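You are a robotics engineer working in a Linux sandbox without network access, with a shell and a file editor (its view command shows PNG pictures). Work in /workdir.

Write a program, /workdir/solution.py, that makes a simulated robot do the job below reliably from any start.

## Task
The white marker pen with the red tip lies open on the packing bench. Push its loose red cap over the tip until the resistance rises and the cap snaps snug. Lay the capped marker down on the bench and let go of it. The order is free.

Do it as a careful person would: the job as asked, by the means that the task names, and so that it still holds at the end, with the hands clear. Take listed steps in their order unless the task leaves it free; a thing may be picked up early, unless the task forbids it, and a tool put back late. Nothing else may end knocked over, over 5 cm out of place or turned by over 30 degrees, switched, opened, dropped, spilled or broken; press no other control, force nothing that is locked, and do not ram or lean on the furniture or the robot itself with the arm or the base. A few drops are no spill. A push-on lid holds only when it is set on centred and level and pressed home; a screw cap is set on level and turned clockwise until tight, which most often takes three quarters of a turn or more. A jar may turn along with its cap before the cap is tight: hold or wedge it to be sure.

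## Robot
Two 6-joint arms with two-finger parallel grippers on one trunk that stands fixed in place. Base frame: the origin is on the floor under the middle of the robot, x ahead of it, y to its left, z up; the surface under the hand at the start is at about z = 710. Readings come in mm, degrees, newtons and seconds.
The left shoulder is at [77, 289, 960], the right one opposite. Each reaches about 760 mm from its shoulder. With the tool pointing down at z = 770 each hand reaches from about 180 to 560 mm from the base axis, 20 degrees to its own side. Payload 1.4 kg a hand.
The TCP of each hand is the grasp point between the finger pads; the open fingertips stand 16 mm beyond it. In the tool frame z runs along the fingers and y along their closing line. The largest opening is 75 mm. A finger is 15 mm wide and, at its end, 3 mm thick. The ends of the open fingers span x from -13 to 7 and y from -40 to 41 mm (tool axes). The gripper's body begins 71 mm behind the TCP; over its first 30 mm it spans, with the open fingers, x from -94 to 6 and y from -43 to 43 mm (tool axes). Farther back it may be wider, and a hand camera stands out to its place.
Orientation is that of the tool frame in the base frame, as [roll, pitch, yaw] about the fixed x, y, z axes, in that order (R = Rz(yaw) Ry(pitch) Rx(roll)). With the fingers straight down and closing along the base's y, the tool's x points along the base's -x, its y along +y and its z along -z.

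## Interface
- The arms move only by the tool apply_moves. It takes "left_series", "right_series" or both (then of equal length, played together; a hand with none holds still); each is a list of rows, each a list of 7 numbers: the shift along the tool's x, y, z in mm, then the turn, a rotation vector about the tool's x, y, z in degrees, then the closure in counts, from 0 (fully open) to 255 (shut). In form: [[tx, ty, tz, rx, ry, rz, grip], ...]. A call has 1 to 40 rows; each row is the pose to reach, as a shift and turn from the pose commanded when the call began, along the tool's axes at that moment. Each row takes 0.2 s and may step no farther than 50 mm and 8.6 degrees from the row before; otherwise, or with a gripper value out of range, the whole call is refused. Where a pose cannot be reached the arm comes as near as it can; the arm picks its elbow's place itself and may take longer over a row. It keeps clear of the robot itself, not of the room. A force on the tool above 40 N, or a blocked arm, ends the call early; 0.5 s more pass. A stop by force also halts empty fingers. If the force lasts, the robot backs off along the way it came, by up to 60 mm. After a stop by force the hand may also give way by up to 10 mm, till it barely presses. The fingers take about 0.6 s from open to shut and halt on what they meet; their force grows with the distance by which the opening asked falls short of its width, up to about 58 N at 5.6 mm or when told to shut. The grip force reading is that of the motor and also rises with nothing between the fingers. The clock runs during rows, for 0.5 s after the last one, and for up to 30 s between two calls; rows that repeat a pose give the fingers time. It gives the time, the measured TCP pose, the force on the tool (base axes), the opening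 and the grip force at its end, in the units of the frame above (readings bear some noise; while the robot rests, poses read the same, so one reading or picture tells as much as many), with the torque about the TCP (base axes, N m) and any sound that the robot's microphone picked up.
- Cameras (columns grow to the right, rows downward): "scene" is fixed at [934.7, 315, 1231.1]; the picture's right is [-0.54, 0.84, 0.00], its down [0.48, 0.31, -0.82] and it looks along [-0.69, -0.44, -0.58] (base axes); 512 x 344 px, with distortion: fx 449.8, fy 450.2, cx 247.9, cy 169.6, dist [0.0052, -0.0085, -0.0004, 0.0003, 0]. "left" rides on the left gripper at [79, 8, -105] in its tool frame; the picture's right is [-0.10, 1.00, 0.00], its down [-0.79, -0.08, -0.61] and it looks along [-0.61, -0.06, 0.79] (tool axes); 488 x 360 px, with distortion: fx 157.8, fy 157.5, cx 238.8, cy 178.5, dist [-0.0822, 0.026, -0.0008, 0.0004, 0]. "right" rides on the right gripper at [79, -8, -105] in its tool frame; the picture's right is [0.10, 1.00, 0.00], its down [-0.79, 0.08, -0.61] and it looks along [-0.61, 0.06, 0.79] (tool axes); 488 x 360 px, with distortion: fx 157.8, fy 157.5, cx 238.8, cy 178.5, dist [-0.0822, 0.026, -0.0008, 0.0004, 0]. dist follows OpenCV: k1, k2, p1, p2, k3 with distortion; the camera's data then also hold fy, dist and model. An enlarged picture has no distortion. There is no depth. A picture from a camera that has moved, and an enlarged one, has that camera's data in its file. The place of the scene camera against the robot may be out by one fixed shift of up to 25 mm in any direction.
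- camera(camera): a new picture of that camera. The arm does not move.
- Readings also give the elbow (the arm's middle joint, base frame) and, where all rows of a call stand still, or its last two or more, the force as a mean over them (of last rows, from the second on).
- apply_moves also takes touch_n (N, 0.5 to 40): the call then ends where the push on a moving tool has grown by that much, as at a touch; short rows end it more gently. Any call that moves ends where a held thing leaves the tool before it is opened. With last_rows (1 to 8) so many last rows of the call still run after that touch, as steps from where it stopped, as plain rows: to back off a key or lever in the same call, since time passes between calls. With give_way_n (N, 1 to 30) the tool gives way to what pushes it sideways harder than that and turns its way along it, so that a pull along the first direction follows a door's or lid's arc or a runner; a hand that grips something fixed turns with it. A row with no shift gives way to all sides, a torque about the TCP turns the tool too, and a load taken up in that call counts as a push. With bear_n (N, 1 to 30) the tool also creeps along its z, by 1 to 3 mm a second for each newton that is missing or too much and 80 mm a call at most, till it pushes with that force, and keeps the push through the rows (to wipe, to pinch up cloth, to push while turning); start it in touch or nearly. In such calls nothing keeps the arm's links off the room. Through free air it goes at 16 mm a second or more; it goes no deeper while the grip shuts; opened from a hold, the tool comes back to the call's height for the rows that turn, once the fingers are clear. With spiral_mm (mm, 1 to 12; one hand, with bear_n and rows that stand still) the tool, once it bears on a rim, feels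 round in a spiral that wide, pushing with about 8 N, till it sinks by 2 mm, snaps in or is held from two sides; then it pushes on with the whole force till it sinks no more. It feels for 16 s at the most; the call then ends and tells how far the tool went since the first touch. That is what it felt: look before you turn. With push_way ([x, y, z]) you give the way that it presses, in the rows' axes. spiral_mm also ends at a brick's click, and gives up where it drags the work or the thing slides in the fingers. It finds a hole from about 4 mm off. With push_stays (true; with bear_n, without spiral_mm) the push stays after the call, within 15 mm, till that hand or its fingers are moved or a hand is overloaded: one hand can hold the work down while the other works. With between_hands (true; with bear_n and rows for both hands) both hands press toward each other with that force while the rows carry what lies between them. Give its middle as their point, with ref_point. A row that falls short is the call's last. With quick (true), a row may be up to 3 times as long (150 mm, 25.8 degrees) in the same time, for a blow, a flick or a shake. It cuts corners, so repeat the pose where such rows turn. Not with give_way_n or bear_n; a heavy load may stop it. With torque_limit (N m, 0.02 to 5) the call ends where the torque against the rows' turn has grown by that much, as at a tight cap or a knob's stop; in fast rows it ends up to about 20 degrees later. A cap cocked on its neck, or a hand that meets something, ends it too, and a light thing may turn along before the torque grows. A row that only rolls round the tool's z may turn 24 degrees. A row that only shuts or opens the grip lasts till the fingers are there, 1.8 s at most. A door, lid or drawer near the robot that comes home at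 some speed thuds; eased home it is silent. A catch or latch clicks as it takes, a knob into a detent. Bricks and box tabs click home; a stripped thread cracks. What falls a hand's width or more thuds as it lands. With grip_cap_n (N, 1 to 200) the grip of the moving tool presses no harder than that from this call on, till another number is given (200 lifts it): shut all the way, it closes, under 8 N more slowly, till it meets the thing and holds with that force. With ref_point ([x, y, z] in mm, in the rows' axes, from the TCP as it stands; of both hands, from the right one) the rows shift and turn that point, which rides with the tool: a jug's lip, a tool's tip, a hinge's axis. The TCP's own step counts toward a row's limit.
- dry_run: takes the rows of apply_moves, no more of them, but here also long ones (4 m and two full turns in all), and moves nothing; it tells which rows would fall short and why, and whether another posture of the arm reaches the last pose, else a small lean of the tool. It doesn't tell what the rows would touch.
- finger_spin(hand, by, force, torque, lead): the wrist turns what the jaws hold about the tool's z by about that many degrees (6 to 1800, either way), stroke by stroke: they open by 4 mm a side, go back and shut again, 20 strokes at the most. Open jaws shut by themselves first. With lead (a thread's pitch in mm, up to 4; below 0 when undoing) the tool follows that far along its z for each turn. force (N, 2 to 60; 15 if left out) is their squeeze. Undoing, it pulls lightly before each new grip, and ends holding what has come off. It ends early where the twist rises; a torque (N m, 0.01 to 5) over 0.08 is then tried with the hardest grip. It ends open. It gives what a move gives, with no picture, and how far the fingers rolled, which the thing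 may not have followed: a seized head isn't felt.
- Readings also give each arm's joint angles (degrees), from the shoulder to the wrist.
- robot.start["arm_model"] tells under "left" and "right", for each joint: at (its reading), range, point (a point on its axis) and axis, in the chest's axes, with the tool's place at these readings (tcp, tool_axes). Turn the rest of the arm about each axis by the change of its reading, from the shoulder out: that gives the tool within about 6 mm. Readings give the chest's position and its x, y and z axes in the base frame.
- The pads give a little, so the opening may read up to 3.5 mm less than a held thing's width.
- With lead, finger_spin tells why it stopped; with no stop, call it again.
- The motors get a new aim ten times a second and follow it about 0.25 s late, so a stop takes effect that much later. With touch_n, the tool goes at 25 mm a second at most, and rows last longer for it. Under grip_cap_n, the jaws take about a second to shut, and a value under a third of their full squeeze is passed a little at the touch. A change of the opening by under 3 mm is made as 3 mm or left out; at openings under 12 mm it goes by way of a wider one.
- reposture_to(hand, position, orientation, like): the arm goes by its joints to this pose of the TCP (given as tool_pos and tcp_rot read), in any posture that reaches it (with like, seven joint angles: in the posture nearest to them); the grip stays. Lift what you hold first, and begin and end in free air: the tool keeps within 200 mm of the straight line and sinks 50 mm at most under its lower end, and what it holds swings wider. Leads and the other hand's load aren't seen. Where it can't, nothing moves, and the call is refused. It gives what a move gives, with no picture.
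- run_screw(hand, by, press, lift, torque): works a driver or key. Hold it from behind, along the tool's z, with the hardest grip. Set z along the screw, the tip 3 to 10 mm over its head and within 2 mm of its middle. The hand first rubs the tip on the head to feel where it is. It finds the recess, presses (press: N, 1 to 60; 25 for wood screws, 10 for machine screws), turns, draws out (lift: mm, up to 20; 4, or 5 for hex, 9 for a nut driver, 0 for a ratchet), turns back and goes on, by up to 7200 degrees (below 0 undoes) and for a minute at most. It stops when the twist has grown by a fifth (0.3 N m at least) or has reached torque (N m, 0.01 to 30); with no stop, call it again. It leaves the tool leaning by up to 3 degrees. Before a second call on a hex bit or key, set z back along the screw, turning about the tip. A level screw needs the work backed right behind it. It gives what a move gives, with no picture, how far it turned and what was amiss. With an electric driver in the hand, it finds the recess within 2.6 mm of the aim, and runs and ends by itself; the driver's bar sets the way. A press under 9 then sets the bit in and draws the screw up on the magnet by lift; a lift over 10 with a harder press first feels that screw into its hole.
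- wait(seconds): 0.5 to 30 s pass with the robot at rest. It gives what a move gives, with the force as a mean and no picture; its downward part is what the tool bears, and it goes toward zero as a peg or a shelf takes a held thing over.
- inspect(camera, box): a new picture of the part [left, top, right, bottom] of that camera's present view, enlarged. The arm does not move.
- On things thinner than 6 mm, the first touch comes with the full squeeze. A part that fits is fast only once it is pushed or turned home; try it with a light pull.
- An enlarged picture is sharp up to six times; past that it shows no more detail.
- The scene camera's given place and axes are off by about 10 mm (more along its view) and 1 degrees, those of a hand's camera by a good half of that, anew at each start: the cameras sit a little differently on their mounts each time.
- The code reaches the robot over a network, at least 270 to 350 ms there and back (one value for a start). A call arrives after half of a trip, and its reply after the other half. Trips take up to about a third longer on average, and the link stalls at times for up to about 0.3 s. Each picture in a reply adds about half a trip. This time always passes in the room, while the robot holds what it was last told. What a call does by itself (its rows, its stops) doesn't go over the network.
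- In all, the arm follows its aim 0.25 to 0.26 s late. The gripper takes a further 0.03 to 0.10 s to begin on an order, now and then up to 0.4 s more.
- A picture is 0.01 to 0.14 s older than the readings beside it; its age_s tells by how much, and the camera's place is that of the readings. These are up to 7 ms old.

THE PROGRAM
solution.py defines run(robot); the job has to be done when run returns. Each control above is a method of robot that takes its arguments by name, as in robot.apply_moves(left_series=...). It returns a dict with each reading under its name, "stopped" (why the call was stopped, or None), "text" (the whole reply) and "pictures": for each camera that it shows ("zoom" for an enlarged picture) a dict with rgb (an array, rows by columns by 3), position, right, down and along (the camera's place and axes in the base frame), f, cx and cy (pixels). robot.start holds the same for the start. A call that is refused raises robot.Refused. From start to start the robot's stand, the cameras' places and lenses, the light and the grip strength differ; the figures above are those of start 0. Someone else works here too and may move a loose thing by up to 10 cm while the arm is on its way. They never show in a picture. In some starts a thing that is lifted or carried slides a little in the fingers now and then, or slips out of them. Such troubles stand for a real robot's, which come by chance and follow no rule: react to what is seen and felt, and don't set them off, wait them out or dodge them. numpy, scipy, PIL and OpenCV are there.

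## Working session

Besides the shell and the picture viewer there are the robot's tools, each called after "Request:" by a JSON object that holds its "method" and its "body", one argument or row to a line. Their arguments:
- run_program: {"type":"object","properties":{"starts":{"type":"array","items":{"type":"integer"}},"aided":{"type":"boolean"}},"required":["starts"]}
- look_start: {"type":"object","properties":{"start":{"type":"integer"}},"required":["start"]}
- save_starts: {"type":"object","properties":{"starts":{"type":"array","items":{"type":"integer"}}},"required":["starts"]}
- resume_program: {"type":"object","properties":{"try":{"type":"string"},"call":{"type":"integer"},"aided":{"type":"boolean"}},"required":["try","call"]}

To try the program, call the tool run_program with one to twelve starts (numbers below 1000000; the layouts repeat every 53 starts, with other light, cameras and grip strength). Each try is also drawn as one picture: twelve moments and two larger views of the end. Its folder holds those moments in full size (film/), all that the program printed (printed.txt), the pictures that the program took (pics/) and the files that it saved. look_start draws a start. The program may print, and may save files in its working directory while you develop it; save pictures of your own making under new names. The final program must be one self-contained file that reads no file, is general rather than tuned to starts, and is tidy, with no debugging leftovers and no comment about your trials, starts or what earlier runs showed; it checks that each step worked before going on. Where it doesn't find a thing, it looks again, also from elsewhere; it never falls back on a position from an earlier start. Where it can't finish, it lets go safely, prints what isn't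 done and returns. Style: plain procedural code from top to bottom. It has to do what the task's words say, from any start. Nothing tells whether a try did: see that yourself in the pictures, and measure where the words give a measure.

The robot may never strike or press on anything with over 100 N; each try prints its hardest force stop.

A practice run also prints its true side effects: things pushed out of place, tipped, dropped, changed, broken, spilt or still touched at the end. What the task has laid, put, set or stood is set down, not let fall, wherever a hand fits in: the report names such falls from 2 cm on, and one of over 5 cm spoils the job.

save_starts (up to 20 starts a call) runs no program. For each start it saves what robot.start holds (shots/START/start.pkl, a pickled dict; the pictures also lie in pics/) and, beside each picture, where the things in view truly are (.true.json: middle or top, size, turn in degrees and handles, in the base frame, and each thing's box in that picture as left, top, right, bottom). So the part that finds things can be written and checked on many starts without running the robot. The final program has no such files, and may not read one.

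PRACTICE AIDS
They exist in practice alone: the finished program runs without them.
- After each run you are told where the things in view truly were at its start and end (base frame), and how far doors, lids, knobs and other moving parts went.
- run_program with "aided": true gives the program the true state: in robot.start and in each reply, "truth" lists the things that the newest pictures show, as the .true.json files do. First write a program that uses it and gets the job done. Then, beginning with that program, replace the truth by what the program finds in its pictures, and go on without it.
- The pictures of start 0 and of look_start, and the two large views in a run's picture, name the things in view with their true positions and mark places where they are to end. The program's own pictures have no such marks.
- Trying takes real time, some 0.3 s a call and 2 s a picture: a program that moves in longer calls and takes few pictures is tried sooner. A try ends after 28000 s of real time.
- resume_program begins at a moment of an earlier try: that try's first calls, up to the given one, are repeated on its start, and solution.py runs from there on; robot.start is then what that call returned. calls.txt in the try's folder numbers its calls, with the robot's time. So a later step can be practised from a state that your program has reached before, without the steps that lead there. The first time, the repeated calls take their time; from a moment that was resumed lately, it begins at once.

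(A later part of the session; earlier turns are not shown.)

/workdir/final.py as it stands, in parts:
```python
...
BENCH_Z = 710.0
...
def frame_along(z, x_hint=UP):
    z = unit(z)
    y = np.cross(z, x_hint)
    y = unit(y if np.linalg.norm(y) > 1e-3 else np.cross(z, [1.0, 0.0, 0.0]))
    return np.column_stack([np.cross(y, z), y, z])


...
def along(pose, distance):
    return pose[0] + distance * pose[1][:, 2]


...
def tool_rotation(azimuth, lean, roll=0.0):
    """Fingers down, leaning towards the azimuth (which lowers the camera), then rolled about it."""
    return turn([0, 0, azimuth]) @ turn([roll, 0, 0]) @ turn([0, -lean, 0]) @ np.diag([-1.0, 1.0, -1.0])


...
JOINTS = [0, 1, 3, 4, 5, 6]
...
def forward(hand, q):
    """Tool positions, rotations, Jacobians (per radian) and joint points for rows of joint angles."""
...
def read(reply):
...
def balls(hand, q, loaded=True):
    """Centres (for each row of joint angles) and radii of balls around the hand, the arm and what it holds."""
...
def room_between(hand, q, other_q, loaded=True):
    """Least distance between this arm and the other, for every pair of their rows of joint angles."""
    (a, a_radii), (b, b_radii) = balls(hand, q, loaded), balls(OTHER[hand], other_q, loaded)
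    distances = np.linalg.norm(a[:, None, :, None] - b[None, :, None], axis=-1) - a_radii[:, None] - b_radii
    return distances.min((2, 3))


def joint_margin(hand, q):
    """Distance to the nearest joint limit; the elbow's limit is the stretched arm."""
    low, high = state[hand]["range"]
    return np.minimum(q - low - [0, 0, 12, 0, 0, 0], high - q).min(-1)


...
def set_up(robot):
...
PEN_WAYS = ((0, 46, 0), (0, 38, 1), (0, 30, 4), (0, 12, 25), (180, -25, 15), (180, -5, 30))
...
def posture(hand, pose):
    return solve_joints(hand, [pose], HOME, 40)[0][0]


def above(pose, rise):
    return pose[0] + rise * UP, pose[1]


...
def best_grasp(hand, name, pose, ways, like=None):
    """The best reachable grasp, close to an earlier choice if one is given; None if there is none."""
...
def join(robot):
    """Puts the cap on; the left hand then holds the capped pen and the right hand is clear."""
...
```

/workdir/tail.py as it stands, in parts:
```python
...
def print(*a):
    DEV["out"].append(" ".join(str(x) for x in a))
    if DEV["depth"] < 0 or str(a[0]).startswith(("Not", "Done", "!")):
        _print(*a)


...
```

View /workdir/m.png

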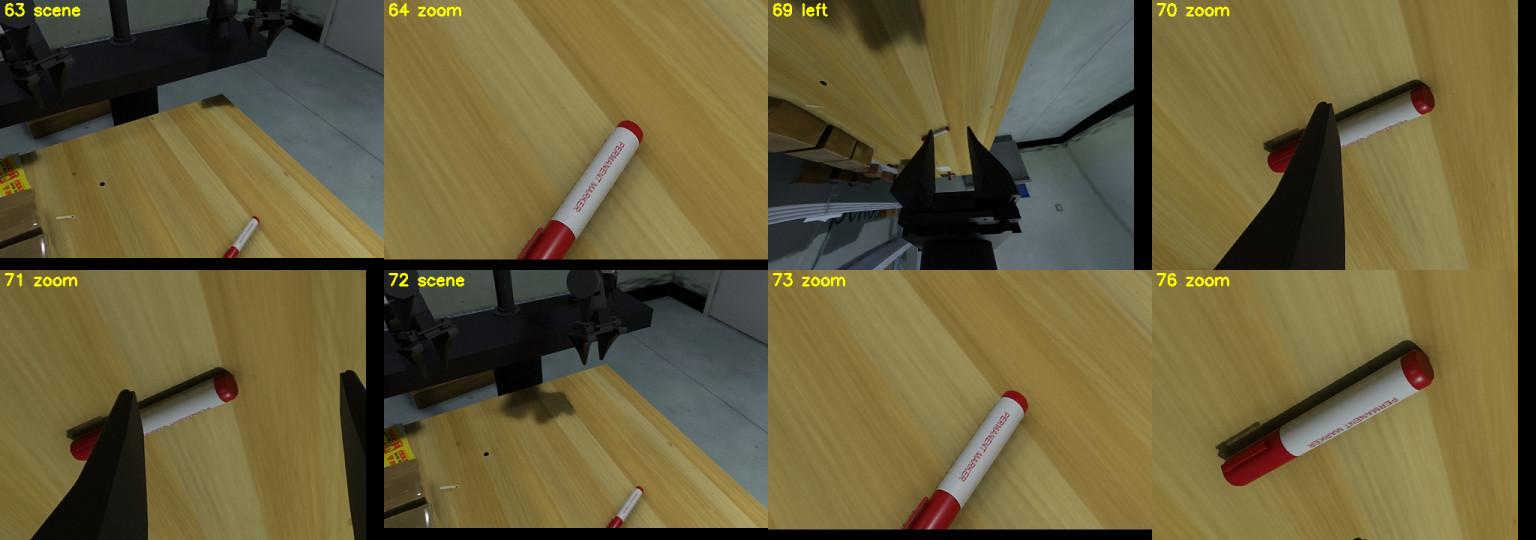

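```bash
cd /workdir && grep -v "^push" runs/016_start30/trace.txt | sed -e 's/  */ /g' | cut -c1-170 | sed -n 14,100p
```

```text
 [18 t31] reach left 10 -> True q [ 22.2 71.5 51.3 22.3 56.9 -46.1] F [ 9.6 -4.1 -3.7] w 16.3 err [1. 1.5 0.7] [ 0.3 -0.2 0. ]
[18 t31] pick_up left pen -> held 
[19 t38] travel left 30 -> True q [45. 61.3 51.3 65.4 93.6 56.2] F [ 4.7 -3.1 -0.3] w 16.3
 call 20 SOUND ['heard: thud'] ['heard']
! FAULT drop left from [383.6 -59.5 803.3] call 21
[22 t48] travel left 70 -> True q [ 6.9 -15.8 128.8 46.5 85.7 -12.3] F [ 2.4 -1.7 1.1] w 0.0
 [24 t48] sight scene pen -> <[292.7 -72.7 722.4] az13.5 el-1.8> ov 0.97 sup 92/178 | pen [360.0, -72.0, 719.0] y-77.0 t90 | cap [440.0, 29.0, 733.0] y180.0 t0
 [25 t54] travel left -> True q [ 62.6 36.3 94.5 39.8 129.6 70.7] F [1.7 1.1 0.9] w 54.0
 [27 t54] sight left pen -> <[302.5 -73.9 714.2] az12.2 el-1.3> ov 0.93 sup 94/181 | pen [360.0, -72.0, 719.0] y-77.0 t90 | cap [440.0, 29.0, 733.0] y180.0 t0
 [28 t58] reach left 4.0 2 -> True q [ 62.9 45.8 93.8 25.7 132.9 69.6] F [-0.5 0.4 3.5] w 54.0 err [-0.6 -2.6 1.6] [-0.4 -0.3 0. ]
 [29 t58] track left pen -> <[306.3 -77. 716.5] az12.4 el-1.3> ov 0.94 sup 119/187 | pen [360.0, -72.0, 719.0] y-77.0 t90 | cap [440.0, 29.0, 733.0] y180.0 t0
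 [30 t61] reach left 4.0 2 -> True q [ 62.3 50.4 93.5 21.9 132.7 69. ] F [-2.6 4.5 2.1] w 54.0 err [-0.9 3. -2.2] [ 0.4 0.3 -0. ]
 [31 t61] track left pen -> <[308.6 -78.5 717.1] az12.5 el-1.8> ov 0.92 sup 128/192 | pen [360.0, -72.0, 719.0] y-77.0 t90 | cap [440.0, 29.0, 733.0] y180.0 t0
 [33 t65] reach left 2.5 2 8 -> True q [ 62.1 53.8 91.9 20.3 132.3 68.8] F [-4.3 4. 6.6] w 54.1 err [-1.1 1.6 3.9] [ 0.6 0.2 -0.2]
 [34 t68] set_grip left 0 200 8 -> None q [ 62.1 54.2 91.7 19.2 132.9 68.9] F [-2.9 3.7 4.5] w 16.5
 [35 t70] reach left 10 -> True q [ 61.9 50.9 91.9 22.3 132.1 68.7] F [-0.3 -0.6 -2. ] w 16.5 err [-0.1 0.8 -8.5] [-0.2 0.7 -0.1]
[35 t70] pick_up left pen -> held 
[36 t75] travel left 30 -> True q [44.4 62.5 49.6 50.8 87.2 -8.1] F [-5. 5.1 -0.4] w 16.5
 call 37 SOUND ['heard: thud'] ['heard']
! FAULT drop left from [440.2 -74.7 801.4] call 38
[39 t85] travel left 70 -> True q [ 5.1 -14.5 128.2 46.2 84.1 -14. ] F [ 2.7 -1.3 1.6] w 0.0
 [41 t85] sight scene pen -> <[385.3 -15.6 722.2] az-50.7 el-0.4> ov 0.94 sup 93/177 | pen [430.0, -75.0, 719.0] y40.0 t90 | cap [440.0, 29.0, 733.0] y180.0 t0
 [42 t92] travel left -> True q [ 42.6 28. 120.2 -12.4 84.7 -5. ] F [-1.6 2.6 1.5] w 54.0
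 [44 t92] sight left pen -> <[397.6 -30.1 710. ] az-52.2 el-0.7> ov 0.92 sup 82/115 | pen [430.0, -75.0, 719.0] y40.0 t90 | cap [440.0, 29.0, 733.0] y180.0 t0
 [45 t96] reach left 4.0 2 -> True q [ 43.6 43. 106.7 -14.4 83.5 -6.1] F [-1.9 3.5 1.4] w 54.0 err [-0.5 -2.5 0.7] [-0. 0.3 -0.4]
 [46 t96] track left pen -> <[398.9 -30. 713.3] az-52.4 el-0.8> ov 0.95 sup 115/148 | pen [430.0, -75.0, 719.0] y40.0 t90 | cap [440.0, 29.0, 733.0] y180.0 t0
 [47 t98] reach left 4.0 2 -> True q [ 43.5 47.1 107.4 -19.8 84. -6.2] F [-0.2 -0.5 1.8] w 54.0 err [0. 0. 0.9] [-0.2 -0.4 0.3]
 [48 t98] track left pen -> <[400.6 -29.1 713.8] az-52.0 el-1.0> ov 0.96 sup 130/159 | pen [430.0, -75.0, 719.0] y40.0 t90 | cap [440.0, 29.0, 733.0] y180.0 t0
 [50 t103] reach left 2.5 2 8 -> True q [ 43.2 51.4 105.7 -21.8 83.9 -6.1] F [-4.8 3.1 4.4] w 54.0 err [ 0.6 -1.3 2.1] [0. 0. 0.1]
 [51 t106] set_grip left 0 200 8 -> None q [ 43.2 51.5 105.6 -22. 84.1 -5.9] F [-2.7 3.2 4.3] w 16.5
 [52 t108] reach left 10 -> True q [ 43.1 47.2 106.4 -18.1 84.1 -6. ] F [ 1.7 -3. -1.7] w 16.5 err [-0.8 2.2 -6.3] [0.3 0.2 0. ]
[52 t108] pick_up left pen -> held 
[53 t116] travel left 30 -> True q [ 38.6 56. 60.1 66.4 102.3 102.5] F [-1.9 0.1 1.4] w 16.5
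 call 54 SOUND ['heard: thud'] ['heard']
! FAULT drop left from [431.9 -7.6 805.9] call 55
[56 t126] travel left 70 -> True q [ 6.8 -15.2 128.7 46.4 85.5 -12.2] F [ 1.7 -0.6 1.7] w 0.0
 [58 t126] sight scene pen -> <[398.1 -57.4 723.4] az49.8 el-2.0> ov 0.95 sup 121/300 | pen [443.0, -26.0, 719.0] y139.0 t90 | cap [440.0, 29.0, 733.0] y-180.0 t0
 [59 t133] travel left -> True q [ 54.8 48.8 76.3 50. 133.5 82.8] F [-2.2 5.9 0.5] w 54.0
 [61 t133] sight left pen -> <[402.9 -61.1 714.3] az48.4 el0.1> ov 0.92 sup 103/275 | pen [443.0, -26.0, 719.0] y139.0 t90 | cap [440.0, 29.0, 733.0] y-180.0 t0
 [63 t138] reach left 4.0 2 -> True q [ 52.2 58. 70.8 47.4 136. 83.4] F [ 2.2 -6.3 -2.4] w 54.0 err [-2.3 3. -2.7] [ 0.7 0.5 -0.1]
 [64 t138] track left pen -> <[406.9 -61.5 716.3] az48.9 el-0.1> ov 0.93 sup 125/277 | pen [443.0, -26.0, 719.0] y139.0 t90 | cap [440.0, 29.0, 733.0] y-180.0 t0
 [65 t141] reach left 4.0 2 -> True q [ 51.8 61.3 69.9 43.7 135.6 84. ] F [-2.7 4.7 1.3] w 54.0 err [ 0.7 -1.3 2.3] [-0.7 -0.3 0.2]
 [66 t141] track left pen -> <[408.3 -62.4 715.9] az49.5 el0.3> ov 0.93 sup 129/233 | pen [443.0, -26.0, 719.0] y139.0 t90 | cap [440.0, 29.0, 733.0] y-180.0 t0
 [68 t146] reach left 2.5 2 8 -> True q [ 51.9 65.6 67.3 43.4 136.4 84.5] F [ 0.9 -4.9 3.9] w 54.0 err [ 0.8 -0.6 4. ] [ 0.3 -0. -0.2]
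 [69 t148] set_grip left 0 200 8 -> None q [ 51.9 65.6 67.8 44.2 136.7 84.2] F [-2.2 -1.1 4.1] w 16.5
 [70 t150] reach left 10 -> True q [ 51.7 62.1 69.2 45.2 136.4 84.5] F [ 2.4 -3.9 -2.6] w 16.5 err [ 1.9 -0.3 -7.7] [-1.2 -0.5 0.4]
[70 t150] pick_up left pen -> held 
[71 t155] travel left 30 -> True q [ 39.9 76.7 28. 77.2 102.5 106.7] F [ 0.4 -0.2 -0.6] w 16.5
! FAULT drop left from [470. -41.8 770.5] call 73
[74 t165] travel left 70 -> True q [ 7. -14.6 128.8 45.9 85.6 -12. ] F [ 1.5 -1.3 1.4] w 0.0
 [76 t165] sight scene pen -> <[445.9 -58.7 720.3] az-114.1 el2.0> ov 0.98 sup 142/169 | pen [429.0, -126.0, 719.0] y155.0 t90 | cap [440.0, 29.0, 733.0] y-180.0 t0
 [77 t173] travel left -> True q [ 33.6 59.1 59.3 51.9 42.7 -75.4] F [-6.8 2.3 -0.4] w 54.0
 [79 t173] sight left pen -> <[452.2 -79.6 718. ] az-116.1 el2.7> ov 0.94 sup 102/123 | pen [429.0, -126.0, 719.0] y155.0 t90 | cap [440.0, 29.0, 733.0] y-180.0 t0
 [81 t178] reach left 4.0 2 -> True q [ 38.7 65. 57.5 38.8 44.7 -64.1] F [ 4.7 -2.6 -1.4] w 54.0 err [-1.5 0.3 -4.2] [ 0.5 -0. 0.2]
 [82 t178] track left pen -> <[455.4 -77.5 717.6] az-116.1 el2.5> ov 0.93 sup 98/140 | pen [429.0, -126.0, 719.0] y155.0 t90 | cap [440.0, 29.0, 733.0] y-180.0 t0
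 [83 t181] reach left 4.0 2 -> True q [ 38.3 68.8 56.5 36.9 43.9 -65.3] F [-5.7 2.5 2.4] w 54.0 err [-2.8 -0.5 -0.2] [-0. 0.3 -0.4]
 [84 t181] track left pen -> <[457.8 -75.6 718. ] az-115.9 el2.3> ov 0.96 sup 128/166 | pen [429.0, -126.0, 719.0] y155.0 t90 | cap [440.0, 29.0, 733.0] y-180.0 t0
 [86 t185] reach left 2.5 2 8 -> True q [ 38. 71.8 55.9 33.7 43.9 -65.2] F [ 2.9 -1. 2.2] w 54.0 err [ 0.2 -2.2 2.5] [-0.7 -0.2 -0.2]
 [87 t188] set_grip left 0 200 8 -> None q [ 38. 71.8 56. 34.5 43.4 -65.4] F [ 3.1 -0.4 3.1] w 16.5
 [88 t190] reach left 10 -> True q [ 38. 68.9 56.3 37.6 44.3 -65.5] F [ 5.4 -3.5 -2.6] w 16.5 err [ 0.1 3.1 -9.3] [ 1. -0.2 0.2]
[88 t190] pick_up left pen -> held 
[90 t201] travel left 30 -> True q [31.1 74.7 28.7 75. 91.5 68.8] F [-0.8 1. -1.9] w 16.5
 call 91 SOUND ['heard: thud'] ['heard']
! FAULT drop left from [483.9 -1.9 792.2] call 92
[93 t210] travel left 70 -> True q [ 7.1 -14.6 128.4 46.4 86. -12.3] F [ 1.7 -1.9 1.8] w 0.0
 [95 t210] sight scene pen -> <[430.1 -27.4 722.5] az36.9 el-2.3> ov 0.97 sup 99/247 | pen [484.0, -6.0, 719.0] y-54.0 t90 | cap [440.0, 29.0, 733.0] y-180.0 t0
 [96 t217] travel left -> True q [ 49.5 50.8 73.2 48.6 132.9 78.5] F [-2.6 4.6 0.1] w 54.1
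 [98 t217] sight left pen -> <[435.1 -31.6 713.4] az35.4 el-0.8> ov 0.91 sup 96/284 | pen [484.0, -6.0, 719.0] y-54.0 t90 | cap [440.0, 29.0, 733.0] y-180.0 t0
 [100 t222] reach left 4.0 2 -> True q [ 46.7 59.9 67.3 45.2 134.8 78.9] F [ 3.5 -3.8 -1.8] w 54.1 err [-1.5 2.3 -3. ] [0.2 0. 0. ]
 [101 t222] track left pen -> <[439.2 -31.3 715.7] az35.6 el-1.0> ov 0.94 sup 123/248 | pen [484.0, -6.0, 719.0] y-54.0 t90 | cap [440.0, 29.0, 733.0] y-180.0 t0
 [102 t225] reach left 4.0 2 -> True q [ 46.5 63.4 65.7 43.1 134.6 78.7] F [-4.6 3.7 1.4] w 54.1 err [-1.2 -0.2 2.7] [ 0.2 0. -0.2]
 [103 t225] track left pen -> <[439.9 -32.5 715.8] az35.6 el-1.3> ov 0.94 sup 127/249 | pen [484.0, -6.0, 719.0] y-54.0 t90 | cap [440.0, 29.0, 733.0] y-180.0 t0
 [105 t230] reach left 2.5 2 8 -> True q [ 46.4 67.1 64.1 40.7 134.8 78.3] F [ 1.2 -4.1 3.9] w 54.3 err [ 1.3 -0.5 4.3] [ 0.6 -0.4 -0.3]
 [106 t232] set_grip left 0 200 8 -> None q [ 46.4 67.1 64.5 42.4 135.1 77.5] F [-2.4 -0.9 5.2] w 16.7
 [108 t236] reach left 10 -> True q [ 46.4 63.1 65.7 45.6 134.6 77.8] F [ 1.8 -3.5 -2.4] w 16.7 err [-3.4 1.8 -3.8] [-0.2 0.6 0.1]
[108 t236] pick_up left pen -> held 
[109 t240] travel left 30 -> True q [ 45. 77.6 18.9 85.3 99.7 104.9] F [ 1.8 -2.5 0.4] w 16.5
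 call 110 SOUND ['heard: thud'] ['heard']
! FAULT drop left from [420. -83.4 786.7] call 111
[112 t250] travel left 70 -> True q [ 5.9 -16.4 129.5 45.7 84.3 -12.5] F [ 3.3 -1.1 2.3] w 0.0
 [114 t250] sight scene cap -> <[430.2 44.7 752.7] az-85.0 el-88.9> ov 0.98 sup 140/155 | pen [419.0, -106.0, 719.0] y-30.0 t90 | cap [440.0, 29.0, 733.0] y-180.0 t0
 [115 t258] travel right -> True q [44.2 43.9 76.7 39.3 95.6 12.8] F [-4. -3.9 -0.1] w 54.0
 [117 t258] sight right cap -> <[446.7 37.2 756.3] az-71.4 el-89.5> ov 0.95 sup 177/202 | pen [419.0, -106.0, 719.0] y-30.0 t90 | cap [440.0, 29.0, 733.0] y-180.0 t0
 [118 t263] reach right 4.0 2 -> True q [42.1 51.5 72.6 34.6 95.4 11. ] F [-5.2 -3.6 0.3] w 54.0 err [-1. 1.1 0.7] [-0.4 -0.2 -0.1]
 [119 t263] track right cap -> <[446.3 34. 756.4] az-40.7 el-89.3> ov 0.97 sup 216/247 | pen [419.0, -106.0, 719.0] y-30.0 t90 | cap [440.0, 29.0, 733.0] y-180.0 t0
 [120 t265] reach right 4.0 2 -> True q [41.7 53.6 76.1 28.2 95.1 10.5] F [0.2 1. 0.7] w 54.0 err [1.4 1.5 1.3] [ 0.3 -0.4 0. ]
 [121 t265] track right cap -> <[445.1 34.1 756.9] az-78.6 el-89.2> ov 0.96 sup 209/247 | pen [419.0, -106.0, 719.0] y-30.0 t90 | cap [440.0, 29.0, 733.0] y-180.0 t0
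```

```bash
cd /workdir && grep -v "^push" runs/016_start30/trace.txt | sed -e 's/  */ /g' | cut -c1-150 | sed -n 101,175p
```

```text
 [122 t268] reach right 4.0 2 -> True q [41.5 56.7 76.6 25.6 94.5 10.8] F [-2.3 -1.3 1.6] w 54.0 err [ 0.1 -1.3 -1.3] [ 0.3 0.4 -0.2]
 [123 t268] track right cap -> <[444.3 34.6 756.8] az-81.5 el-89.2> ov 0.90 sup 176/250 | pen [419.0, -106.0, 719.0] y-30.0 t90 | cap [440.0, 29.0, 73
 [124 t270] reach right 2.5 2 8 -> True q [41.7 56.7 76.4 25.9 95.2 11. ] F [ 0.2 0. -1.3] w 54.0 err [ 1. -1.6 -0. ] [-0.1 0. -0.4]
 [125 t274] set_grip right 0 40 8 -> None q [41.7 56.6 76.1 26.2 95.4 11. ] F [-2.6 -1.8 0.9] w 17.1
 [126 t275] reach right 10 -> True q [41.8 53.8 74.6 30.9 95.6 11. ] F [ 4.5 3.5 -2.8] w 17.1 err [-0.2 -0.1 -2.4] [-0.4 0.1 -0. ]
[126 t275] pick_up right cap -> held 
[127 t279] travel right 35 -> True q [ 26.1 27.4 120. 12.1 92. 5.5] F [-2.3 -0.4 -0.5] w 16.9
 [129 t279] sight scene pen -> <[ 384.1 -144.7 725.7] az60.3 el-1.3> ov 0.96 sup 149/242 | pen [419.0, -106.0, 719.0] y-30.0 t90 | cap [389.0, -143.0,
 [130 t284] travel right 70 -> True q [ 6.8 -14.5 127.9 46.6 85.7 -12.3] F [2.4 0.2 0.7] w 16.9
 [131 t290] travel left -> True q [ 57.5 57.2 54.5 64.3 130.4 78.4] F [-5.2 11.9 -0.5] w 56.8
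 [133 t290] sight left pen -> <[ 386.8 -146.5 714.2] az59.4 el1.1> ov 0.92 sup 120/138 | pen [419.0, -106.0, 719.0] y-30.0 t90 | cap [299.0, -270.0, 9
 [135 t294] reach left 4.0 2 -> False q [ 57.6 57.4 53.9 64.5 130.5 78.4] F [-2.7 6.5 -0.5] w 56.8 err [-12.4 26.5 64.5] [ 0. 6.9 -0.5]
[135 t294] pick_up left pen -> missed 
[136 t299] travel left 70 -> True q [ 6.2 -15.4 128.7 46.7 85.2 -13.3] F [ 3.8 -0.7 2.1] w 56.8
[137 t303] travel right 35 -> True q [ 26. 27.4 120.1 13.1 91.9 5.9] F [-2.2 -2. 1.2] w 16.9
 [139 t303] sight scene pen -> <[ 384.3 -144.6 726.1] az60.3 el-1.2> ov 0.96 sup 149/234 | pen [419.0, -106.0, 719.0] y-30.0 t90 | cap [385.0, -146.0,
 [140 t308] travel right 70 -> True q [ 6.5 -14.6 128.3 46.4 85.2 -13. ] F [2.8 0.9 0.2] w 16.9
 [141 t314] travel left -> True q [ 57.5 57.6 53.7 64.9 130.7 78.5] F [-3.1 6.7 0.5] w 56.8
 [143 t314] sight left pen -> <[ 386.8 -146.9 714.5] az59.2 el1.1> ov 0.93 sup 117/137 | pen [419.0, -106.0, 719.0] y-30.0 t90 | cap [299.0, -270.0, 9
 [145 t318] reach left 4.0 2 -> False q [ 57.5 58. 52.9 64.8 130.6 78.6] F [-1. 5.4 0. ] w 56.8 err [-10.5 25.6 64.2] [-0.2 6.7 -0.2]
[145 t318] pick_up left pen -> missed 
[146 t324] travel left 70 -> True q [ 6.4 -14.5 128.1 46.4 85.6 -13. ] F [ 2.5 -1.4 1.1] w 56.8
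[147 t327] travel right 35 -> True q [ 26.2 28. 119.6 12.9 92.1 5.7] F [-3.7 -2.9 1.6] w 16.9
 [149 t327] sight scene pen -> <[ 384.3 -144.6 725.9] az60.3 el-1.2> ov 0.95 sup 148/245 | pen [419.0, -106.0, 719.0] y-30.0 t90 | cap [387.0, -144.0,
 [150 t333] travel right 70 -> True q [ 6.6 -14.7 128.2 46.7 85.4 -12.7] F [3.3 0.4 1.6] w 16.9
 [151 t338] travel left -> True q [ 57.6 56.8 54.9 64.7 130.4 78.5] F [-0.4 1.3 0.8] w 56.8
 [153 t338] sight left pen -> <[ 386.7 -146.8 714.6] az59.3 el1.0> ov 0.91 sup 118/138 | pen [419.0, -106.0, 719.0] y-30.0 t90 | cap [298.0, -270.0, 9
 [155 t342] reach left 4.0 2 -> False q [ 57.7 57.3 54.6 64.2 130.5 78.5] F [ 0.8 -0.7 0.5] w 56.8 err [-14.2 27.3 62.4] [ 0.2 7. -0.5]
[155 t342] pick_up left pen -> missed 
[156 t348] travel left 70 -> True q [ 6.6 -14.5 126.9 48.1 85.8 -12.7] F [ 1.7 -1.1 0.8] w 56.8
[157 t352] travel right 35 -> True q [ 26. 27.8 119.2 13.4 92.2 5.8] F [-2.6 -3.5 1.4] w 16.9
 [159 t352] sight scene pen -> <[ 385.3 -144.2 727.4] az60.1 el-0.8> ov 0.96 sup 150/244 | pen [419.0, -106.0, 719.0] y-30.0 t90 | cap [389.0, -145.0,
 [160 t357] travel right 70 -> True q [ 6.3 -14.8 128.6 46.2 85.3 -12.7] F [3.1 2.2 2.1] w 16.9
 [161 t363] travel left -> True q [ 57.7 56.9 54. 65.4 130.7 77.9] F [ 1. 0. -0.1] w 56.8
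 [163 t363] sight left pen -> <[ 386.8 -147.1 714.9] az59.3 el1.1> ov 0.91 sup 120/143 | pen [419.0, -106.0, 719.0] y-30.0 t90 | cap [299.0, -271.0, 9
 [165 t367] reach left 4.0 2 -> False q [ 57.7 57. 54.3 64.7 130.6 77.9] F [-1.3 2.6 0.3] w 56.8 err [-13.7 28.3 66.3] [ 0.5 7. -1. ]
[165 t367] pick_up left pen -> missed 
[166 t372] travel left 70 -> True q [ 5.7 -14.9 127.6 47.6 85.2 -13.3] F [ 1.2 -1.4 2.2] w 56.8
[167 t376] travel right 35 -> True q [ 26.3 27.7 119.9 12.7 92.1 5.8] F [-1.4 -1.9 1.4] w 16.9
 [169 t376] sight scene pen -> <[ 384.2 -144.7 725.8] az60.3 el-1.2> ov 0.96 sup 148/241 | pen [419.0, -106.0, 719.0] y-30.0 t90 | cap [386.0, -144.0,
 [170 t381] travel right 70 -> True q [ 6.3 -14.3 127.8 46.6 85.2 -13. ] F [3.6 1.2 0.3] w 16.9
 [171 t387] travel left -> True q [ 57.6 56.4 55.4 64.1 130.4 78.1] F [-2.7 5.4 0. ] w 56.8
 [173 t387] sight left pen -> <[ 386.6 -147.2 714.5] az59.3 el0.9> ov 0.90 sup 117/139 | pen [419.0, -106.0, 719.0] y-30.0 t90 | cap [300.0, -270.0, 9
 [175 t390] reach left 4.0 2 -> False q [ 57.6 56.9 54.5 64.2 130.3 78. ] F [-3. 7.1 -0.2] w 56.8 err [-13.4 27.2 65.9] [ 0.1 7. -0.8]
[175 t390] pick_up left pen -> missed 
[176 t396] travel left 70 -> True q [ 6.3 -15.5 128.5 47. 85.6 -12.7] F [ 2.6 -1.5 1.2] w 56.8
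[177 t400] travel right 35 -> True q [ 26.3 28. 119.5 13.2 92.1 6. ] F [-3.2 -1.8 0.7] w 16.9
 [179 t400] sight scene pen -> <[ 384. -144.8 725.6] az60.4 el-1.4> ov 0.96 sup 146/239 | pen [419.0, -106.0, 719.0] y-30.0 t90 | cap [386.0, -144.0, 
 [180 t405] travel right 70 -> True q [ 6.5 -15. 128.3 46.4 85.5 -12.7] F [1.5 1.6 0.6] w 16.9
 [181 t410] travel left -> True q [ 57.7 56.7 54.5 64.7 130. 78.1] F [-4.3 13. -1.1] w 56.8
 [183 t410] sight left pen -> <[ 385.9 -147. 715.1] az59.2 el0.9> ov 0.93 sup 121/140 | pen [419.0, -106.0, 719.0] y-30.0 t90 | cap [299.0, -270.0, 92
 [185 t414] reach left 4.0 2 -> False q [ 57.8 58.2 54.1 63.6 130.7 78.2] F [-1. 3. 0.9] w 56.8 err [-11.9 25. 57.2] [ 0.4 6.7 -0.8]
[185 t414] pick_up left pen -> missed 
[186 t416] travel left 70 -> True q [ 57.8 58.2 54. 63.6 130.8 78.2] F [-2. 3.8 0.8] w 56.8
 [188 t416] sight scene pen -> <[ 384.3 -144.6 726. ] az60.3 el-1.2> ov 0.96 sup 143/173 | pen [419.0, -106.0, 719.0] y-30.0 t90 | cap [299.0, -271.0,
 [189 t418] travel left -> True q [ 58.2 59.9 53. 64.3 131.7 79.2] F [-3. 8.2 1.1] w 56.8
 [191 t418] sight left pen -> <[ 387.3 -148. 715.6] az59.2 el0.8> ov 0.94 sup 128/147 | pen [419.0, -106.0, 719.0] y-30.0 t90 | cap [299.0, -271.0, 92
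 [193 t423] reach left 4.0 2 -> True q [ 59.5 68.6 49.3 55.8 136.2 81.1] F [-0.8 2. 1.2] w 56.8 err [ 0.5 0.6 -2.1] [-0.4 0. 0.1]
 [194 t423] track left pen -> <[ 390.8 -150.8 717.5] az59.3 el0.8> ov 0.93 sup 153/196 | pen [419.0, -106.0, 719.0] y-30.0 t90 | cap [298.0, -271.0, 9
 [195 t426] reach left 4.0 2 -> True q [ 59.7 73. 46.3 54.7 136.6 80.9] F [-1.3 3.8 1.3] w 56.8 err [-1.5 -0.3 1.3] [ 0.3 -0.1 -0.3]
 [196 t426] track left pen -> <[ 392.5 -152. 717.7] az59.5 el0.8> ov 0.91 sup 150/197 | pen [419.0, -106.0, 719.0] y-30.0 t90 | cap [298.0, -271.0, 92
 [198 t430] reach left 2.5 2 8 -> True q [ 59.5 76.9 43.6 53.3 136.6 81.5] F [-2. 3.4 2.6] w 56.8 err [ 0.3 -2.3 3.9] [-0.3 -0.4 0.1]
 [199 t433] set_grip left 0 200 8 -> None q [ 59.5 77.6 42.4 54.8 136.9 81.5] F [-1.2 -2. 2.6] w 16.5
 [201 t437] reach left 10 -> True q [ 59.5 73.9 42. 58.8 136.7 81.7] F [-0.4 3.1 -0.7] w 16.5 err [ 0.3 -1.1 3.6] [-0.4 0. 0.1]
[201 t437] pick_up left pen -> held 
 [201 t437] plan_join -> {left: [ 18.3 30.1 132.2 -26.2 39.5 -26.5], right: [18.8 52.8 90.9 29.3 36.6 82.1]} 
 [202 t448] travel left 30 -> True q [ 18.9 30.9 132.5 -27.8 40.5 -25.3] F [ 0.3 -0.2 3.5] w 16.5
 [203 t454] travel right 30 -> True q [ 6.1 56. 77.7 56.4 37.1 61.1] F [-4.6 -0.4 0.6] w 16.9
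 [206 t456] measure_pair -> az-67.2 el13.8 az109.8 el-17.2 ov 0.93 0.85 ov 0.95 0.65 MISFIT (73.2 8.4 4.5) inhand [ 3.3 -9.7 4.6] -43 [-0.5 0.1 0.2] 2
 [209 t464] measure_pair -> az-67.4 el13.9 az112.9 el-13.9 ov 0.97 0.84 ov 0.94 0.66 MISFIT (51.4 1.4 0.4) inhand [ 3.8 -10. 3.8] -43 [-0.4 0.2 0.4] 2
 [212 t468] measure_pair -> az-67.5 el13.8 az112.3 el-13.7 ov 0.97 0.81 ov 0.95 0.66 MISFIT (36.1 3.6 0.2) inhand [ 3.2 -8.9 3.3] -43 [-0.8 0.1 1.3] 2
 [215 t473] measure_pair -> az-67.4 el13.9 az112.4 el-14.0 ov 0.99 0.81 ov 0.96 0.66 MISFIT (14.9 0.4 0.2) inhand [ 2.8 -9.2 2.1] -43 [-0.6 0.2 0.5] 1
 [215 t473] thread_on -> az-67.4 el13.9 az112.4 el-14.0 
 [221 t486] closed_up -> True TRUEGAP -0.1
 [222 t488] push_home -> True 
```

```bash
cd /workdir && cat > /tmp/f30.py <<'E'
exec(open('/workdir/dev.py').read())
L=pickle.load(open('runs/016_start30/log.pkl','rb'))
for n,name,kw,r in L['log']:
    if n in (131,134,135,186,189,192):
        print('-----',n,name,{k:(len(v) if isinstance(v,list) else v) for k,v in kw.items()})
        print('\n'.join(l[:260] for l in r['text'].split('\n') if not l.startswith(('chest','truth','left_ft','right_ft','left_grip','right_grip','right_w','left_w'))) [:1100])
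E
python3 /tmp/f30.py
```

```text
----- 131 apply_moves {'left_series': 26}
t: 289.8
left_tool_pos: [391.6, -80.7, 839.9]
left_tcp_rot: [175.4, 40.4, -159.3]
left_joint angles: [57.5, 57.1, 0.0, 54.6, 64.2, 130.5, 78.3]
left_elbow: [189.9, 96.1, 1102.9]
left hand out of reach, approached as far as the arm can: row 23 (row 23: the arm would meet the other arm; short by 16.0 mm and 2.0 degrees)
right_tool_pos: [302.0, -268.3, 932.2]
right_tcp_rot: [-179.8, 20.3, -160.1]
right_joint angles: [6.7, -14.5, 0.0, 128.0, 46.6, 85.7, -12.4]
right_elbow: [14.0, -304.9, 1215.8]
left joints allow a turn about the tool's z of: [0.0, -30.0]
----- 134 apply_moves {'left_series': 9}
t: 292.5
left_tool_pos: [391.8, -82.0, 840.3]
left_tcp_rot: [175.5, 40.5, -159.3]
left_joint angles: [57.6, 57.4, 0.0, 53.9, 64.5, 130.5, 78.3]
left_elbow: [189.9, 94.9, 1101.9]
left hand out of reach, approached as far as the arm can: row 2 (row 2: the arm would meet the other arm; short by 8.0 mm and 1.0 degrees)
right_tool_pos: [301.9, -268.3, 932.1]
right_tcp_rot: [-179.8, 20.3, -160.1]
right_joint angles: [6.7, -14.5, 0.0, 128.0, 46.6, 85.7, -12.4]
right_elbow: [14.0, -304.9, 1215.8]
left joints allow a turn about the tool's z of: [0.0, -30.0]
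----- 135 apply_moves {'left_series': 9}
t: 293.7
left_tool_pos: [391.8, -82.0, 840.3]
left_tcp_rot: [175.5, 40.5, -159.3]
left_joint angles: [57.6, 57.4, 0.0, 53.9, 64.5, 130.5, 78.3]
left_elbow: [189.9, 94.9, 1101.9]
left hand out of reach, approached as far as the arm can: row 2 (row 2: the arm would meet the other arm; short by 7.0 mm and 1.0 degrees)
right_tool_pos: [301.9, -268.3, 932.0]
right_tcp_rot: [-179.8, 20.3, -160.1]
right_joint angles: [6.7, -14.5, 0.0, 128.0, 46.6, 85.7, -12.4]
right_elbow: [14.0, -304.9, 1215.8]
left joints allow a turn about the tool's z of: [0.0, -30.0]
----- 186 apply_moves {'left_series': 24}
t: 415.5
left_tool_pos: [391.4, -84.1, 833.9]
left_tcp_rot: [175.3, 40.7, -159.8]
left_joint angles: [57.8, 58.2, 0.0, 54.1, 63.5, 130.7, 78.1]
left_elbow: [190.0, 92.9, 1099.2]
left hand out of reach, approached as far as the arm can: row 1 (row 1: the arm would meet the other arm; short by 8.0 mm and 1.0 degrees)
right_tool_pos: [301.1, -269.4, 932.2]
right_tcp_rot: [-179.8, 20.6, -160.0]
right_joint angles: [6.4, -14.9, 0.0, 128.4, 46.4, 85.4, -12.8]
right_elbow: [12.1, -305.1, 1215.1]
left joints allow a turn about the tool's z of: [0.0, -30.0]
----- 189 apply_moves {'left_series': 5}
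t: 418.2
left_tool_pos: [390.4, -83.9, 825.5]
left_tcp_rot: [174.1, 41.4, -160.2]
left_joint angles: [58.2, 59.9, 0.0, 52.9, 64.4, 131.7, 79.2]
left_elbow: [191.0, 89.1, 1091.9]
left hand out of reach, approached as far as the arm can: row 2 (row 2: the arm would meet the other arm; short by 11.0 mm and 2.0 degrees)
right_tool_pos: [301.0, -269.4, 932.1]
right_tcp_rot: [-179.8, 20.6, -160.0]
right_joint angles: [6.4, -14.9, 0.0, 128.4, 46.4, 85.4, -12.8]
right_elbow: [12.1, -305.1, 1215.1]
left joints allow a turn about the tool's z of: [0.0, -30.0]
----- 192 apply_moves {'left_series': 7}
t: 421.0
left_tool_pos: [391.3, -85.9, 825.5]
left_tcp_rot: [174.8, 41.5, -159.7]
left_joint angles: [58.2, 59.9, 0.0, 52.9, 63.8, 131.7, 79.2]
left_elbow: [191.0, 89.1, 1091.9]
left hand out of reach, approached as far as the arm can: row 2 (row 2: the arm would meet the other arm; short by 8.0 mm and 1.0 degrees)
right_tool_pos: [301.1, -269.5, 931.8]
right_tcp_rot: [-179.8, 20.6, -160.0]
right_joint angles: [6.4, -14.9, 0.0, 128.4, 46.4, 85.4, -12.8]
right_elbow: [12.1, -305.1, 1215.1]
left joints allow a turn about the tool's z of: [0.0, -30.0]
```

```bash
cd /workdir && cat > /tmp/f31.py <<'E'
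exec(open('/workdir/dev.py').read())
L=pickle.load(open('runs/016_start30/log.pkl','rb'))
class R: start=L['start']
set_up(R)
ql=np.array([57.6,57.4,53.9,64.5,130.5,78.3]); qr=np.array([6.7,-14.5,128,46.6,85.7,-12.4])
print(room_between('left',ql,qr))
print(forward('left',ql)[3], forward('right',qr)[3])
for x,y,z in ((300,270,220),(250,320,220),(230,340,240),(300,330,240),(200,300,260),(380,300,240)):
  for az in (20,0,-10):
    q=posture('right',(np.array([x,-y,BENCH_Z+z]),tool_rotation(az,20)))
    print(x,y,z,az,q,joint_margin('right',q),room_between('left',ql,q), balls('right',q)[0][0][:,1].min())
E
python3 /tmp/f31.py; python3 - <<'E'
import json,glob
for s in sorted(glob.glob('/workdir/shots/*'))[:3]:
    seen={}
    for f in glob.glob(s+'/pics/*.true.json')+glob.glob(s+'/*.true.json'):
        d=json.load(open(f))
        for t in (d if isinstance(d,list) else d.get('things',d.get('truth',[]))):
            seen[t['name']]=t
    print(s)
    for n,t in seen.items(): print('  ',n,t.get('centre',t.get('top')),t.get('size'))
E
```

```text
[[44.73]]
[[[  60.32  299.88  919.1 ]
  [  71.03  282.98  960.  ]
  [ 190.13   95.15 1102.26]
  [ 323.98 -116.03 1069.11]
  [ 348.06 -153.87  998.21]
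  [ 347.36 -109.96  968.53]]] [[[  60.08 -300.12  919.1 ]
  [  79.91 -297.73  960.  ]
  [  14.3  -305.46 1215.57]
  [ 261.24 -276.6  1172.99]
  [ 323.12 -269.33 1116.78]
  [ 297.84 -269.62 1070.31]]]
300 270 220 20 [  6.31 -14.55 128.47  46.62  85.36 -12.92] 41.383087737522864 [[45.14]] -310.97533395873944
300 270 220 0 [  7.67 -14.72 128.62  46.26  92.62   7.19] 41.73751678302506 [[59.53]] -302.0000000000002
300 270 220 -10 [  8.34 -14.36 128.29  47.02  96.18  17.28] 40.97957460556296 [[57.13]] -309.4902751982695
250 320 220 20 [ -8.15 -26.19 135.67  52.73  80.71 -26.72] 35.26583587335121 [[99.29]] -360.9753339587396
250 320 220 0 [ -6.48 -27.23 136.42  50.94  87.79  -6.11] 37.064653651366555 [[109.29]] -352.00000000000006
250 320 220 -10 [ -5.59 -27.27 136.45  50.88  91.51   4.12] 37.11990645530674 [[116.67]] -359.49027519826956
230 340 240 20 [-16.2  -29.84 132.85  60.62  78.35 -34.54] 27.375178570792002 [[127.37]] -380.9753339587395
230 340 240 0 [-14.46 -31.35 133.84  58.11  85.1  -13.64] 29.890362404862607 [[136.64]] -372.0000000000001
230 340 240 -10 [-13.49 -31.63 134.02  57.65  88.81  -3.3 ] 30.346058781118757 [[143.75]] -379.4902751982696
300 330 240 20 [ -8.85 -14.38 123.59  53.12  80.5  -27.4 ] 34.87745815641269 [[107.27]] -370.9753339587396
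300 330 240 0 [ -7.56 -15.36 124.5   51.02  87.42  -7.13] 36.978806407696815 [[121.16]] -362.00000000000006
300 330 240 -10 [ -6.87 -15.42 124.56  50.89  91.07   2.92] 37.10918972567299 [[117.31]] -369.4902751982696
200 300 260 20 [ -2.34 -39.01 132.2   68.21  82.53 -21.14] 19.78911911625775 [[103.9]] -340.9753339587394
200 300 260 0 [  0.09 -39.7  132.56  67.15  90.03   0.06] 20.854695275865524 [[108.86]] -331.9999999999999
200 300 260 -10 [  1.33 -39.52 132.47  67.42  93.85  10.64] 20.581373406149467 [[114.36]] -339.49027519826956
380 300 240 20 [ -0.95   2.46 108.67  50.1   82.97 -19.81] 37.903755856207376 [[96.1]] -340.9753339587395
380 300 240 0 [  0.05   1.94 109.34  48.73  90.02   0.02] 39.2744556735687 [[90.23]] -332.0
380 300 240 -10 [  0.55   2.08 109.17  49.07  93.59   9.91] 38.9270639737434 [[89.17]] -339.4902751982695
/workdir/shots/0
   marker pen [651.0, -10.0, 719.0] [18.0, 18.0, 119.0]
   packing bench [890.0, -105.0, 710.0] [1410.0, 704.0]
   paper strip [433.0, -315.0, 711.0] None
   marker cap [490.0, 29.0, 733.0] [18.0, 20.0, 46.0]
   fragile label [318.0, -464.0, 712.0] [88.0, 56.0, 0.0]
   small carton [572.0, -420.0, 755.0] [105.0, 146.0, 91.0]
   sheet end [369.0, -476.0, 710.0] None
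   label sheet [274.0, -469.0, 711.0] [148.0, 122.0, 0.0]
/workdir/shots/1
   marker pen [601.0, 40.0, 719.0] [18.0, 18.0, 119.0]
   packing bench [840.0, -55.0, 710.0] [1410.0, 704.0]
   marker cap [440.0, 79.0, 733.0] [18.0, 20.0, 46.0]
   paper strip [383.0, -265.0, 711.0] None
   small carton [522.0, -370.0, 755.0] [105.0, 146.0, 91.0]
   fragile label [268.0, -414.0, 712.0] [88.0, 56.0, 0.0]
   sheet end [319.0, -426.0, 710.0] None
   label sheet [224.0, -419.0, 711.0] [148.0, 122.0, 0.0]
/workdir/shots/10
   marker pen [601.0, 40.0, 719.0] [18.0, 18.0, 119.0]
   packing bench [840.0, -55.0, 710.0] [1410.0, 704.0]
   marker cap [440.0, 79.0, 733.0] [18.0, 20.0, 46.0]
   paper strip [383.0, -265.0, 711.0] None
   fragile label [268.0, -414.0, 712.0] [88.0, 56.0, 0.0]
   small carton [403.0, -374.0, 755.0] [105.0, 142.0, 91.0]
   sheet end [309.0, -422.0, 711.0] None
   label sheet [234.0, -424.0, 710.0] [148.0, 122.0, 0.0]
```

View /workdir/start0/pics/000_right.png

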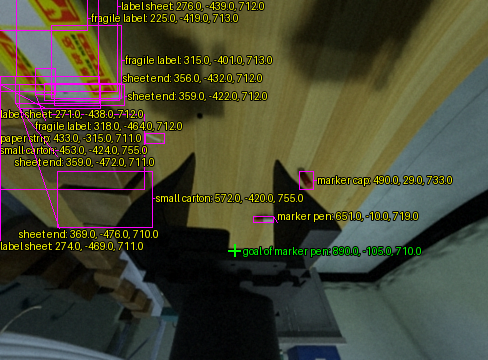

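```bash
cd /workdir && cat > /tmp/f32.py <<'E'
exec(open('/workdir/dev.py').read())
L=pickle.load(open('runs/016_start30/log.pkl','rb'))
class R: start=L['start']
set_up(R)
# all calls in all logs where the robot's own avoidance spoke, and least model room where it did not
import collections
blocked=[];free=[]
for d in sorted(glob.glob('runs/01[2-6]_*')):
    if not os.path.exists(d+'/log.pkl'): continue
    L=pickle.load(open(d+'/log.pkl','rb'))
    R.start=L['start']; set_up(R)
    for n,name,kw,r in L['log']:
        if name!='apply_moves': continue
        ql=np.array(r['left_joint angles'])[JOINTS]; qr=np.array(r['right_joint angles'])[JOINTS]
        room=room_between('left',ql,qr,False)[0,0]
        if 'would meet' in r['text']: blocked.append((d[5:],n,round(room), [l.split('(')[1][:60] for l in r['text'].split('\n') if 'would meet' in l][0]))
        else: free.append((round(room),d[5:],n))
for b in blocked:
    if b[0]!='016_start30' or b[1]<136: print(b)
print(sorted(free)[:15])
low=posture('right',(np.array([390,-140,BENCH_Z+70.]),tool_rotation(20,20)))
for c in ((651,-10),(601,40),(601,-60),(560,-100),(520,-10),(651,-110)):
    pose=(np.array([c[0],c[1]+60,719.]),frame_along([0,-1,0]))
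    g=best_grasp('left','pen',pose,PEN_WAYS)
    if g is None: print(c,None); continue
    hv=above((along(g,-40),g[1]),65)
    print(c,room_between('left',np.array([posture('left',g),posture('left',hv)]),low).ravel())
E
OMP_NUM_THREADS=1 python3 /tmp/f32.py
```

```text
('015_start30', 25, 117, "row 20: the arm would meet the robot's body; short by 11.0 m")
('015_start30', 128, 29, 'row 17: the arm would meet the other arm; short by 12.0 mm a')
('015_start30', 131, 27, 'row 2: the arm would meet the other arm; short by 6.0 mm and')
('015_start30', 132, 26, 'row 2: the arm would meet the other arm; short by 8.0 mm and')
('015_start30', 137, 36, 'row 17: the arm would meet the other arm; short by 20.0 mm a')
('015_start30', 140, 35, 'row 2: the arm would meet the other arm; short by 7.0 mm and')
('015_start30', 141, 35, 'row 2: the arm would meet the other arm; short by 8.0 mm and')
('015_start30', 143, 34, 'row 2: the arm would meet the other arm; short by 8.0 mm and')
('015_start30', 144, 34, 'row 2: the arm would meet the other arm; short by 8.0 mm and')
('015_start30', 146, 34, 'row 2: the arm would meet the other arm; short by 4.0 mm and')
('015_start30', 147, 34, 'row 2: the arm would meet the other arm; short by 4.0 mm and')
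('015_start30', 154, 33, 'row 17: the arm would meet the other arm; short by 14.0 mm a')
('015_start30', 157, 30, 'row 2: the arm would meet the other arm; short by 6.0 mm and')
('015_start30', 158, 30, 'row 2: the arm would meet the other arm; short by 8.0 mm and')
('015_start30', 163, 36, 'row 17: the arm would meet the other arm; short by 18.0 mm a')
('015_start30', 166, 35, 'row 2: the arm would meet the other arm; short by 8.0 mm and')
('015_start30', 167, 35, 'row 2: the arm would meet the other arm; short by 8.0 mm and')
('015_start30', 169, 35, 'row 2: the arm would meet the other arm; short by 8.0 mm and')
('015_start30', 170, 35, 'row 2: the arm would meet the other arm; short by 8.0 mm and')
('015_start30', 172, 36, 'row 2: the arm would meet the other arm; short by 4.0 mm and')
('015_start30', 173, 35, 'row 2: the arm would meet the other arm; short by 4.0 mm and')
('015_start30', 180, 37, 'row 17: the arm would meet the other arm; short by 18.0 mm a')
('015_start30', 183, 34, 'row 2: the arm would meet the other arm; short by 6.0 mm and')
('015_start30', 184, 34, 'row 2: the arm would meet the other arm; short by 8.0 mm and')
('015_start30', 186, 34, 'row 2: the arm would meet the other arm; short by 8.0 mm and')
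('015_start30', 187, 34, 'row 2: the arm would meet the other arm; short by 8.0 mm and')
('015_start30', 189, 34, 'row 2: the arm would meet the other arm; short by 4.0 mm and')
('015_start30', 190, 34, 'row 2: the arm would meet the other arm; short by 5.0 mm and')
('015_start30', 197, 36, 'row 17: the arm would meet the other arm; short by 17.0 mm a')
('015_start30', 200, 33, 'row 2: the arm would meet the other arm; short by 5.0 mm and')
('015_start30', 201, 33, 'row 2: the arm would meet the other arm; short by 8.0 mm and')
('015_start30', 203, 33, 'row 2: the arm would meet the other arm; short by 8.0 mm and')
('015_start30', 204, 33, 'row 2: the arm would meet the other arm; short by 8.0 mm and')
('015_start30', 206, 33, 'row 2: the arm would meet the other arm; short by 5.0 mm and')
('015_start30', 207, 33, 'row 2: the arm would meet the other arm; short by 4.0 mm and')
('015_start30', 214, 35, 'row 17: the arm would meet the other arm; short by 17.0 mm a')
('015_start30', 217, 33, 'row 2: the arm would meet the other arm; short by 7.0 mm and')
('015_start30', 218, 33, 'row 2: the arm would meet the other arm; short by 8.0 mm and')
('015_start30', 220, 33, 'row 2: the arm would meet the other arm; short by 8.0 mm and')
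('015_start30', 221, 33, 'row 2: the arm would meet the other arm; short by 8.0 mm and')
('015_start30', 223, 33, 'row 2: the arm would meet the other arm; short by 3.0 mm and')
('015_start30', 224, 33, 'row 2: the arm would meet the other arm; short by 4.0 mm and')
('015_start30', 231, 33, 'row 17: the arm would meet the other arm; short by 14.0 mm a')
('015_start30', 234, 32, 'row 2: the arm would meet the other arm; short by 8.0 mm and')
('015_start30', 235, 32, 'row 2: the arm would meet the other arm; short by 9.0 mm and')
('015_start30', 237, 32, 'row 2: the arm would meet the other arm; short by 7.0 mm and')
('015_start30', 238, 32, 'row 2: the arm would meet the other arm; short by 8.0 mm and')
('015_start30', 240, 32, 'row 2: the arm would meet the other arm; short by 4.0 mm and')
('015_start30', 241, 32, 'row 2: the arm would meet the other arm; short by 4.0 mm and')
('015_start30', 248, 38, 'row 17: the arm would meet the other arm; short by 19.0 mm a')
('015_start30', 251, 37, 'row 2: the arm would meet the other arm; short by 7.0 mm and')
('015_start30', 252, 37, 'row 2: the arm would meet the other arm; short by 8.0 mm and')
('015_start30', 254, 37, 'row 2: the arm would meet the other arm; short by 8.0 mm and')
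('015_start30', 255, 37, 'row 2: the arm would meet the other arm; short by 9.0 mm and')
('015_start30', 257, 37, 'row 2: the arm would meet the other arm; short by 4.0 mm and')
('015_start30', 258, 37, 'row 2: the arm would meet the other arm; short by 5.0 mm and')
('015_start30', 265, 34, 'row 17: the arm would meet the other arm; short by 17.0 mm a')
('015_start30', 268, 32, 'row 2: the arm would meet the other arm; short by 7.0 mm and')
('015_start30', 269, 32, 'row 2: the arm would meet the other arm; short by 7.0 mm and')
('015_start30', 271, 31, 'row 2: the arm would meet the other arm; short by 8.0 mm and')
('015_start30', 272, 31, 'row 2: the arm would meet the other arm; short by 8.0 mm and')
('015_start30', 274, 31, 'row 2: the arm would meet the other arm; short by 4.0 mm and')
('015_start30', 275, 31, 'row 2: the arm would meet the other arm; short by 5.0 mm and')
('016_start30', 25, 117, "row 19: the arm would meet the robot's body; short by 6.0 mm")
('016_start30', 131, 46, 'row 23: the arm would meet the other arm; short by 16.0 mm a')
('016_start30', 134, 45, 'row 2: the arm would meet the other arm; short by 8.0 mm and')
('016_start30', 135, 45, 'row 2: the arm would meet the other arm; short by 7.0 mm and')
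[(16, '014_start20', 66), (18, '013_start38', 54), (18, '014_start26', 75), (19, '016_start30', 229), (20, '014_start26', 74), (21, '013_start38', 53), (21, '015_start28', 221), (21, '016_start6', 50), (22, '012_start12', 55), (22, '013_start22', 52), (22, '014_start20', 65), (22, '014_start20', 67), (22, '014_start20', 72), (22, '014_start27', 70), (22, '015_start24', 103)]
(651, -10) [157.02 151.58]
(601, 40) [172.52 188.69]
(601, -60) [106.75 104.87]
(560, -100) [63.42 62.07]
(520, -10) [ 93.74 118.4 ]
(651, -110) None
```

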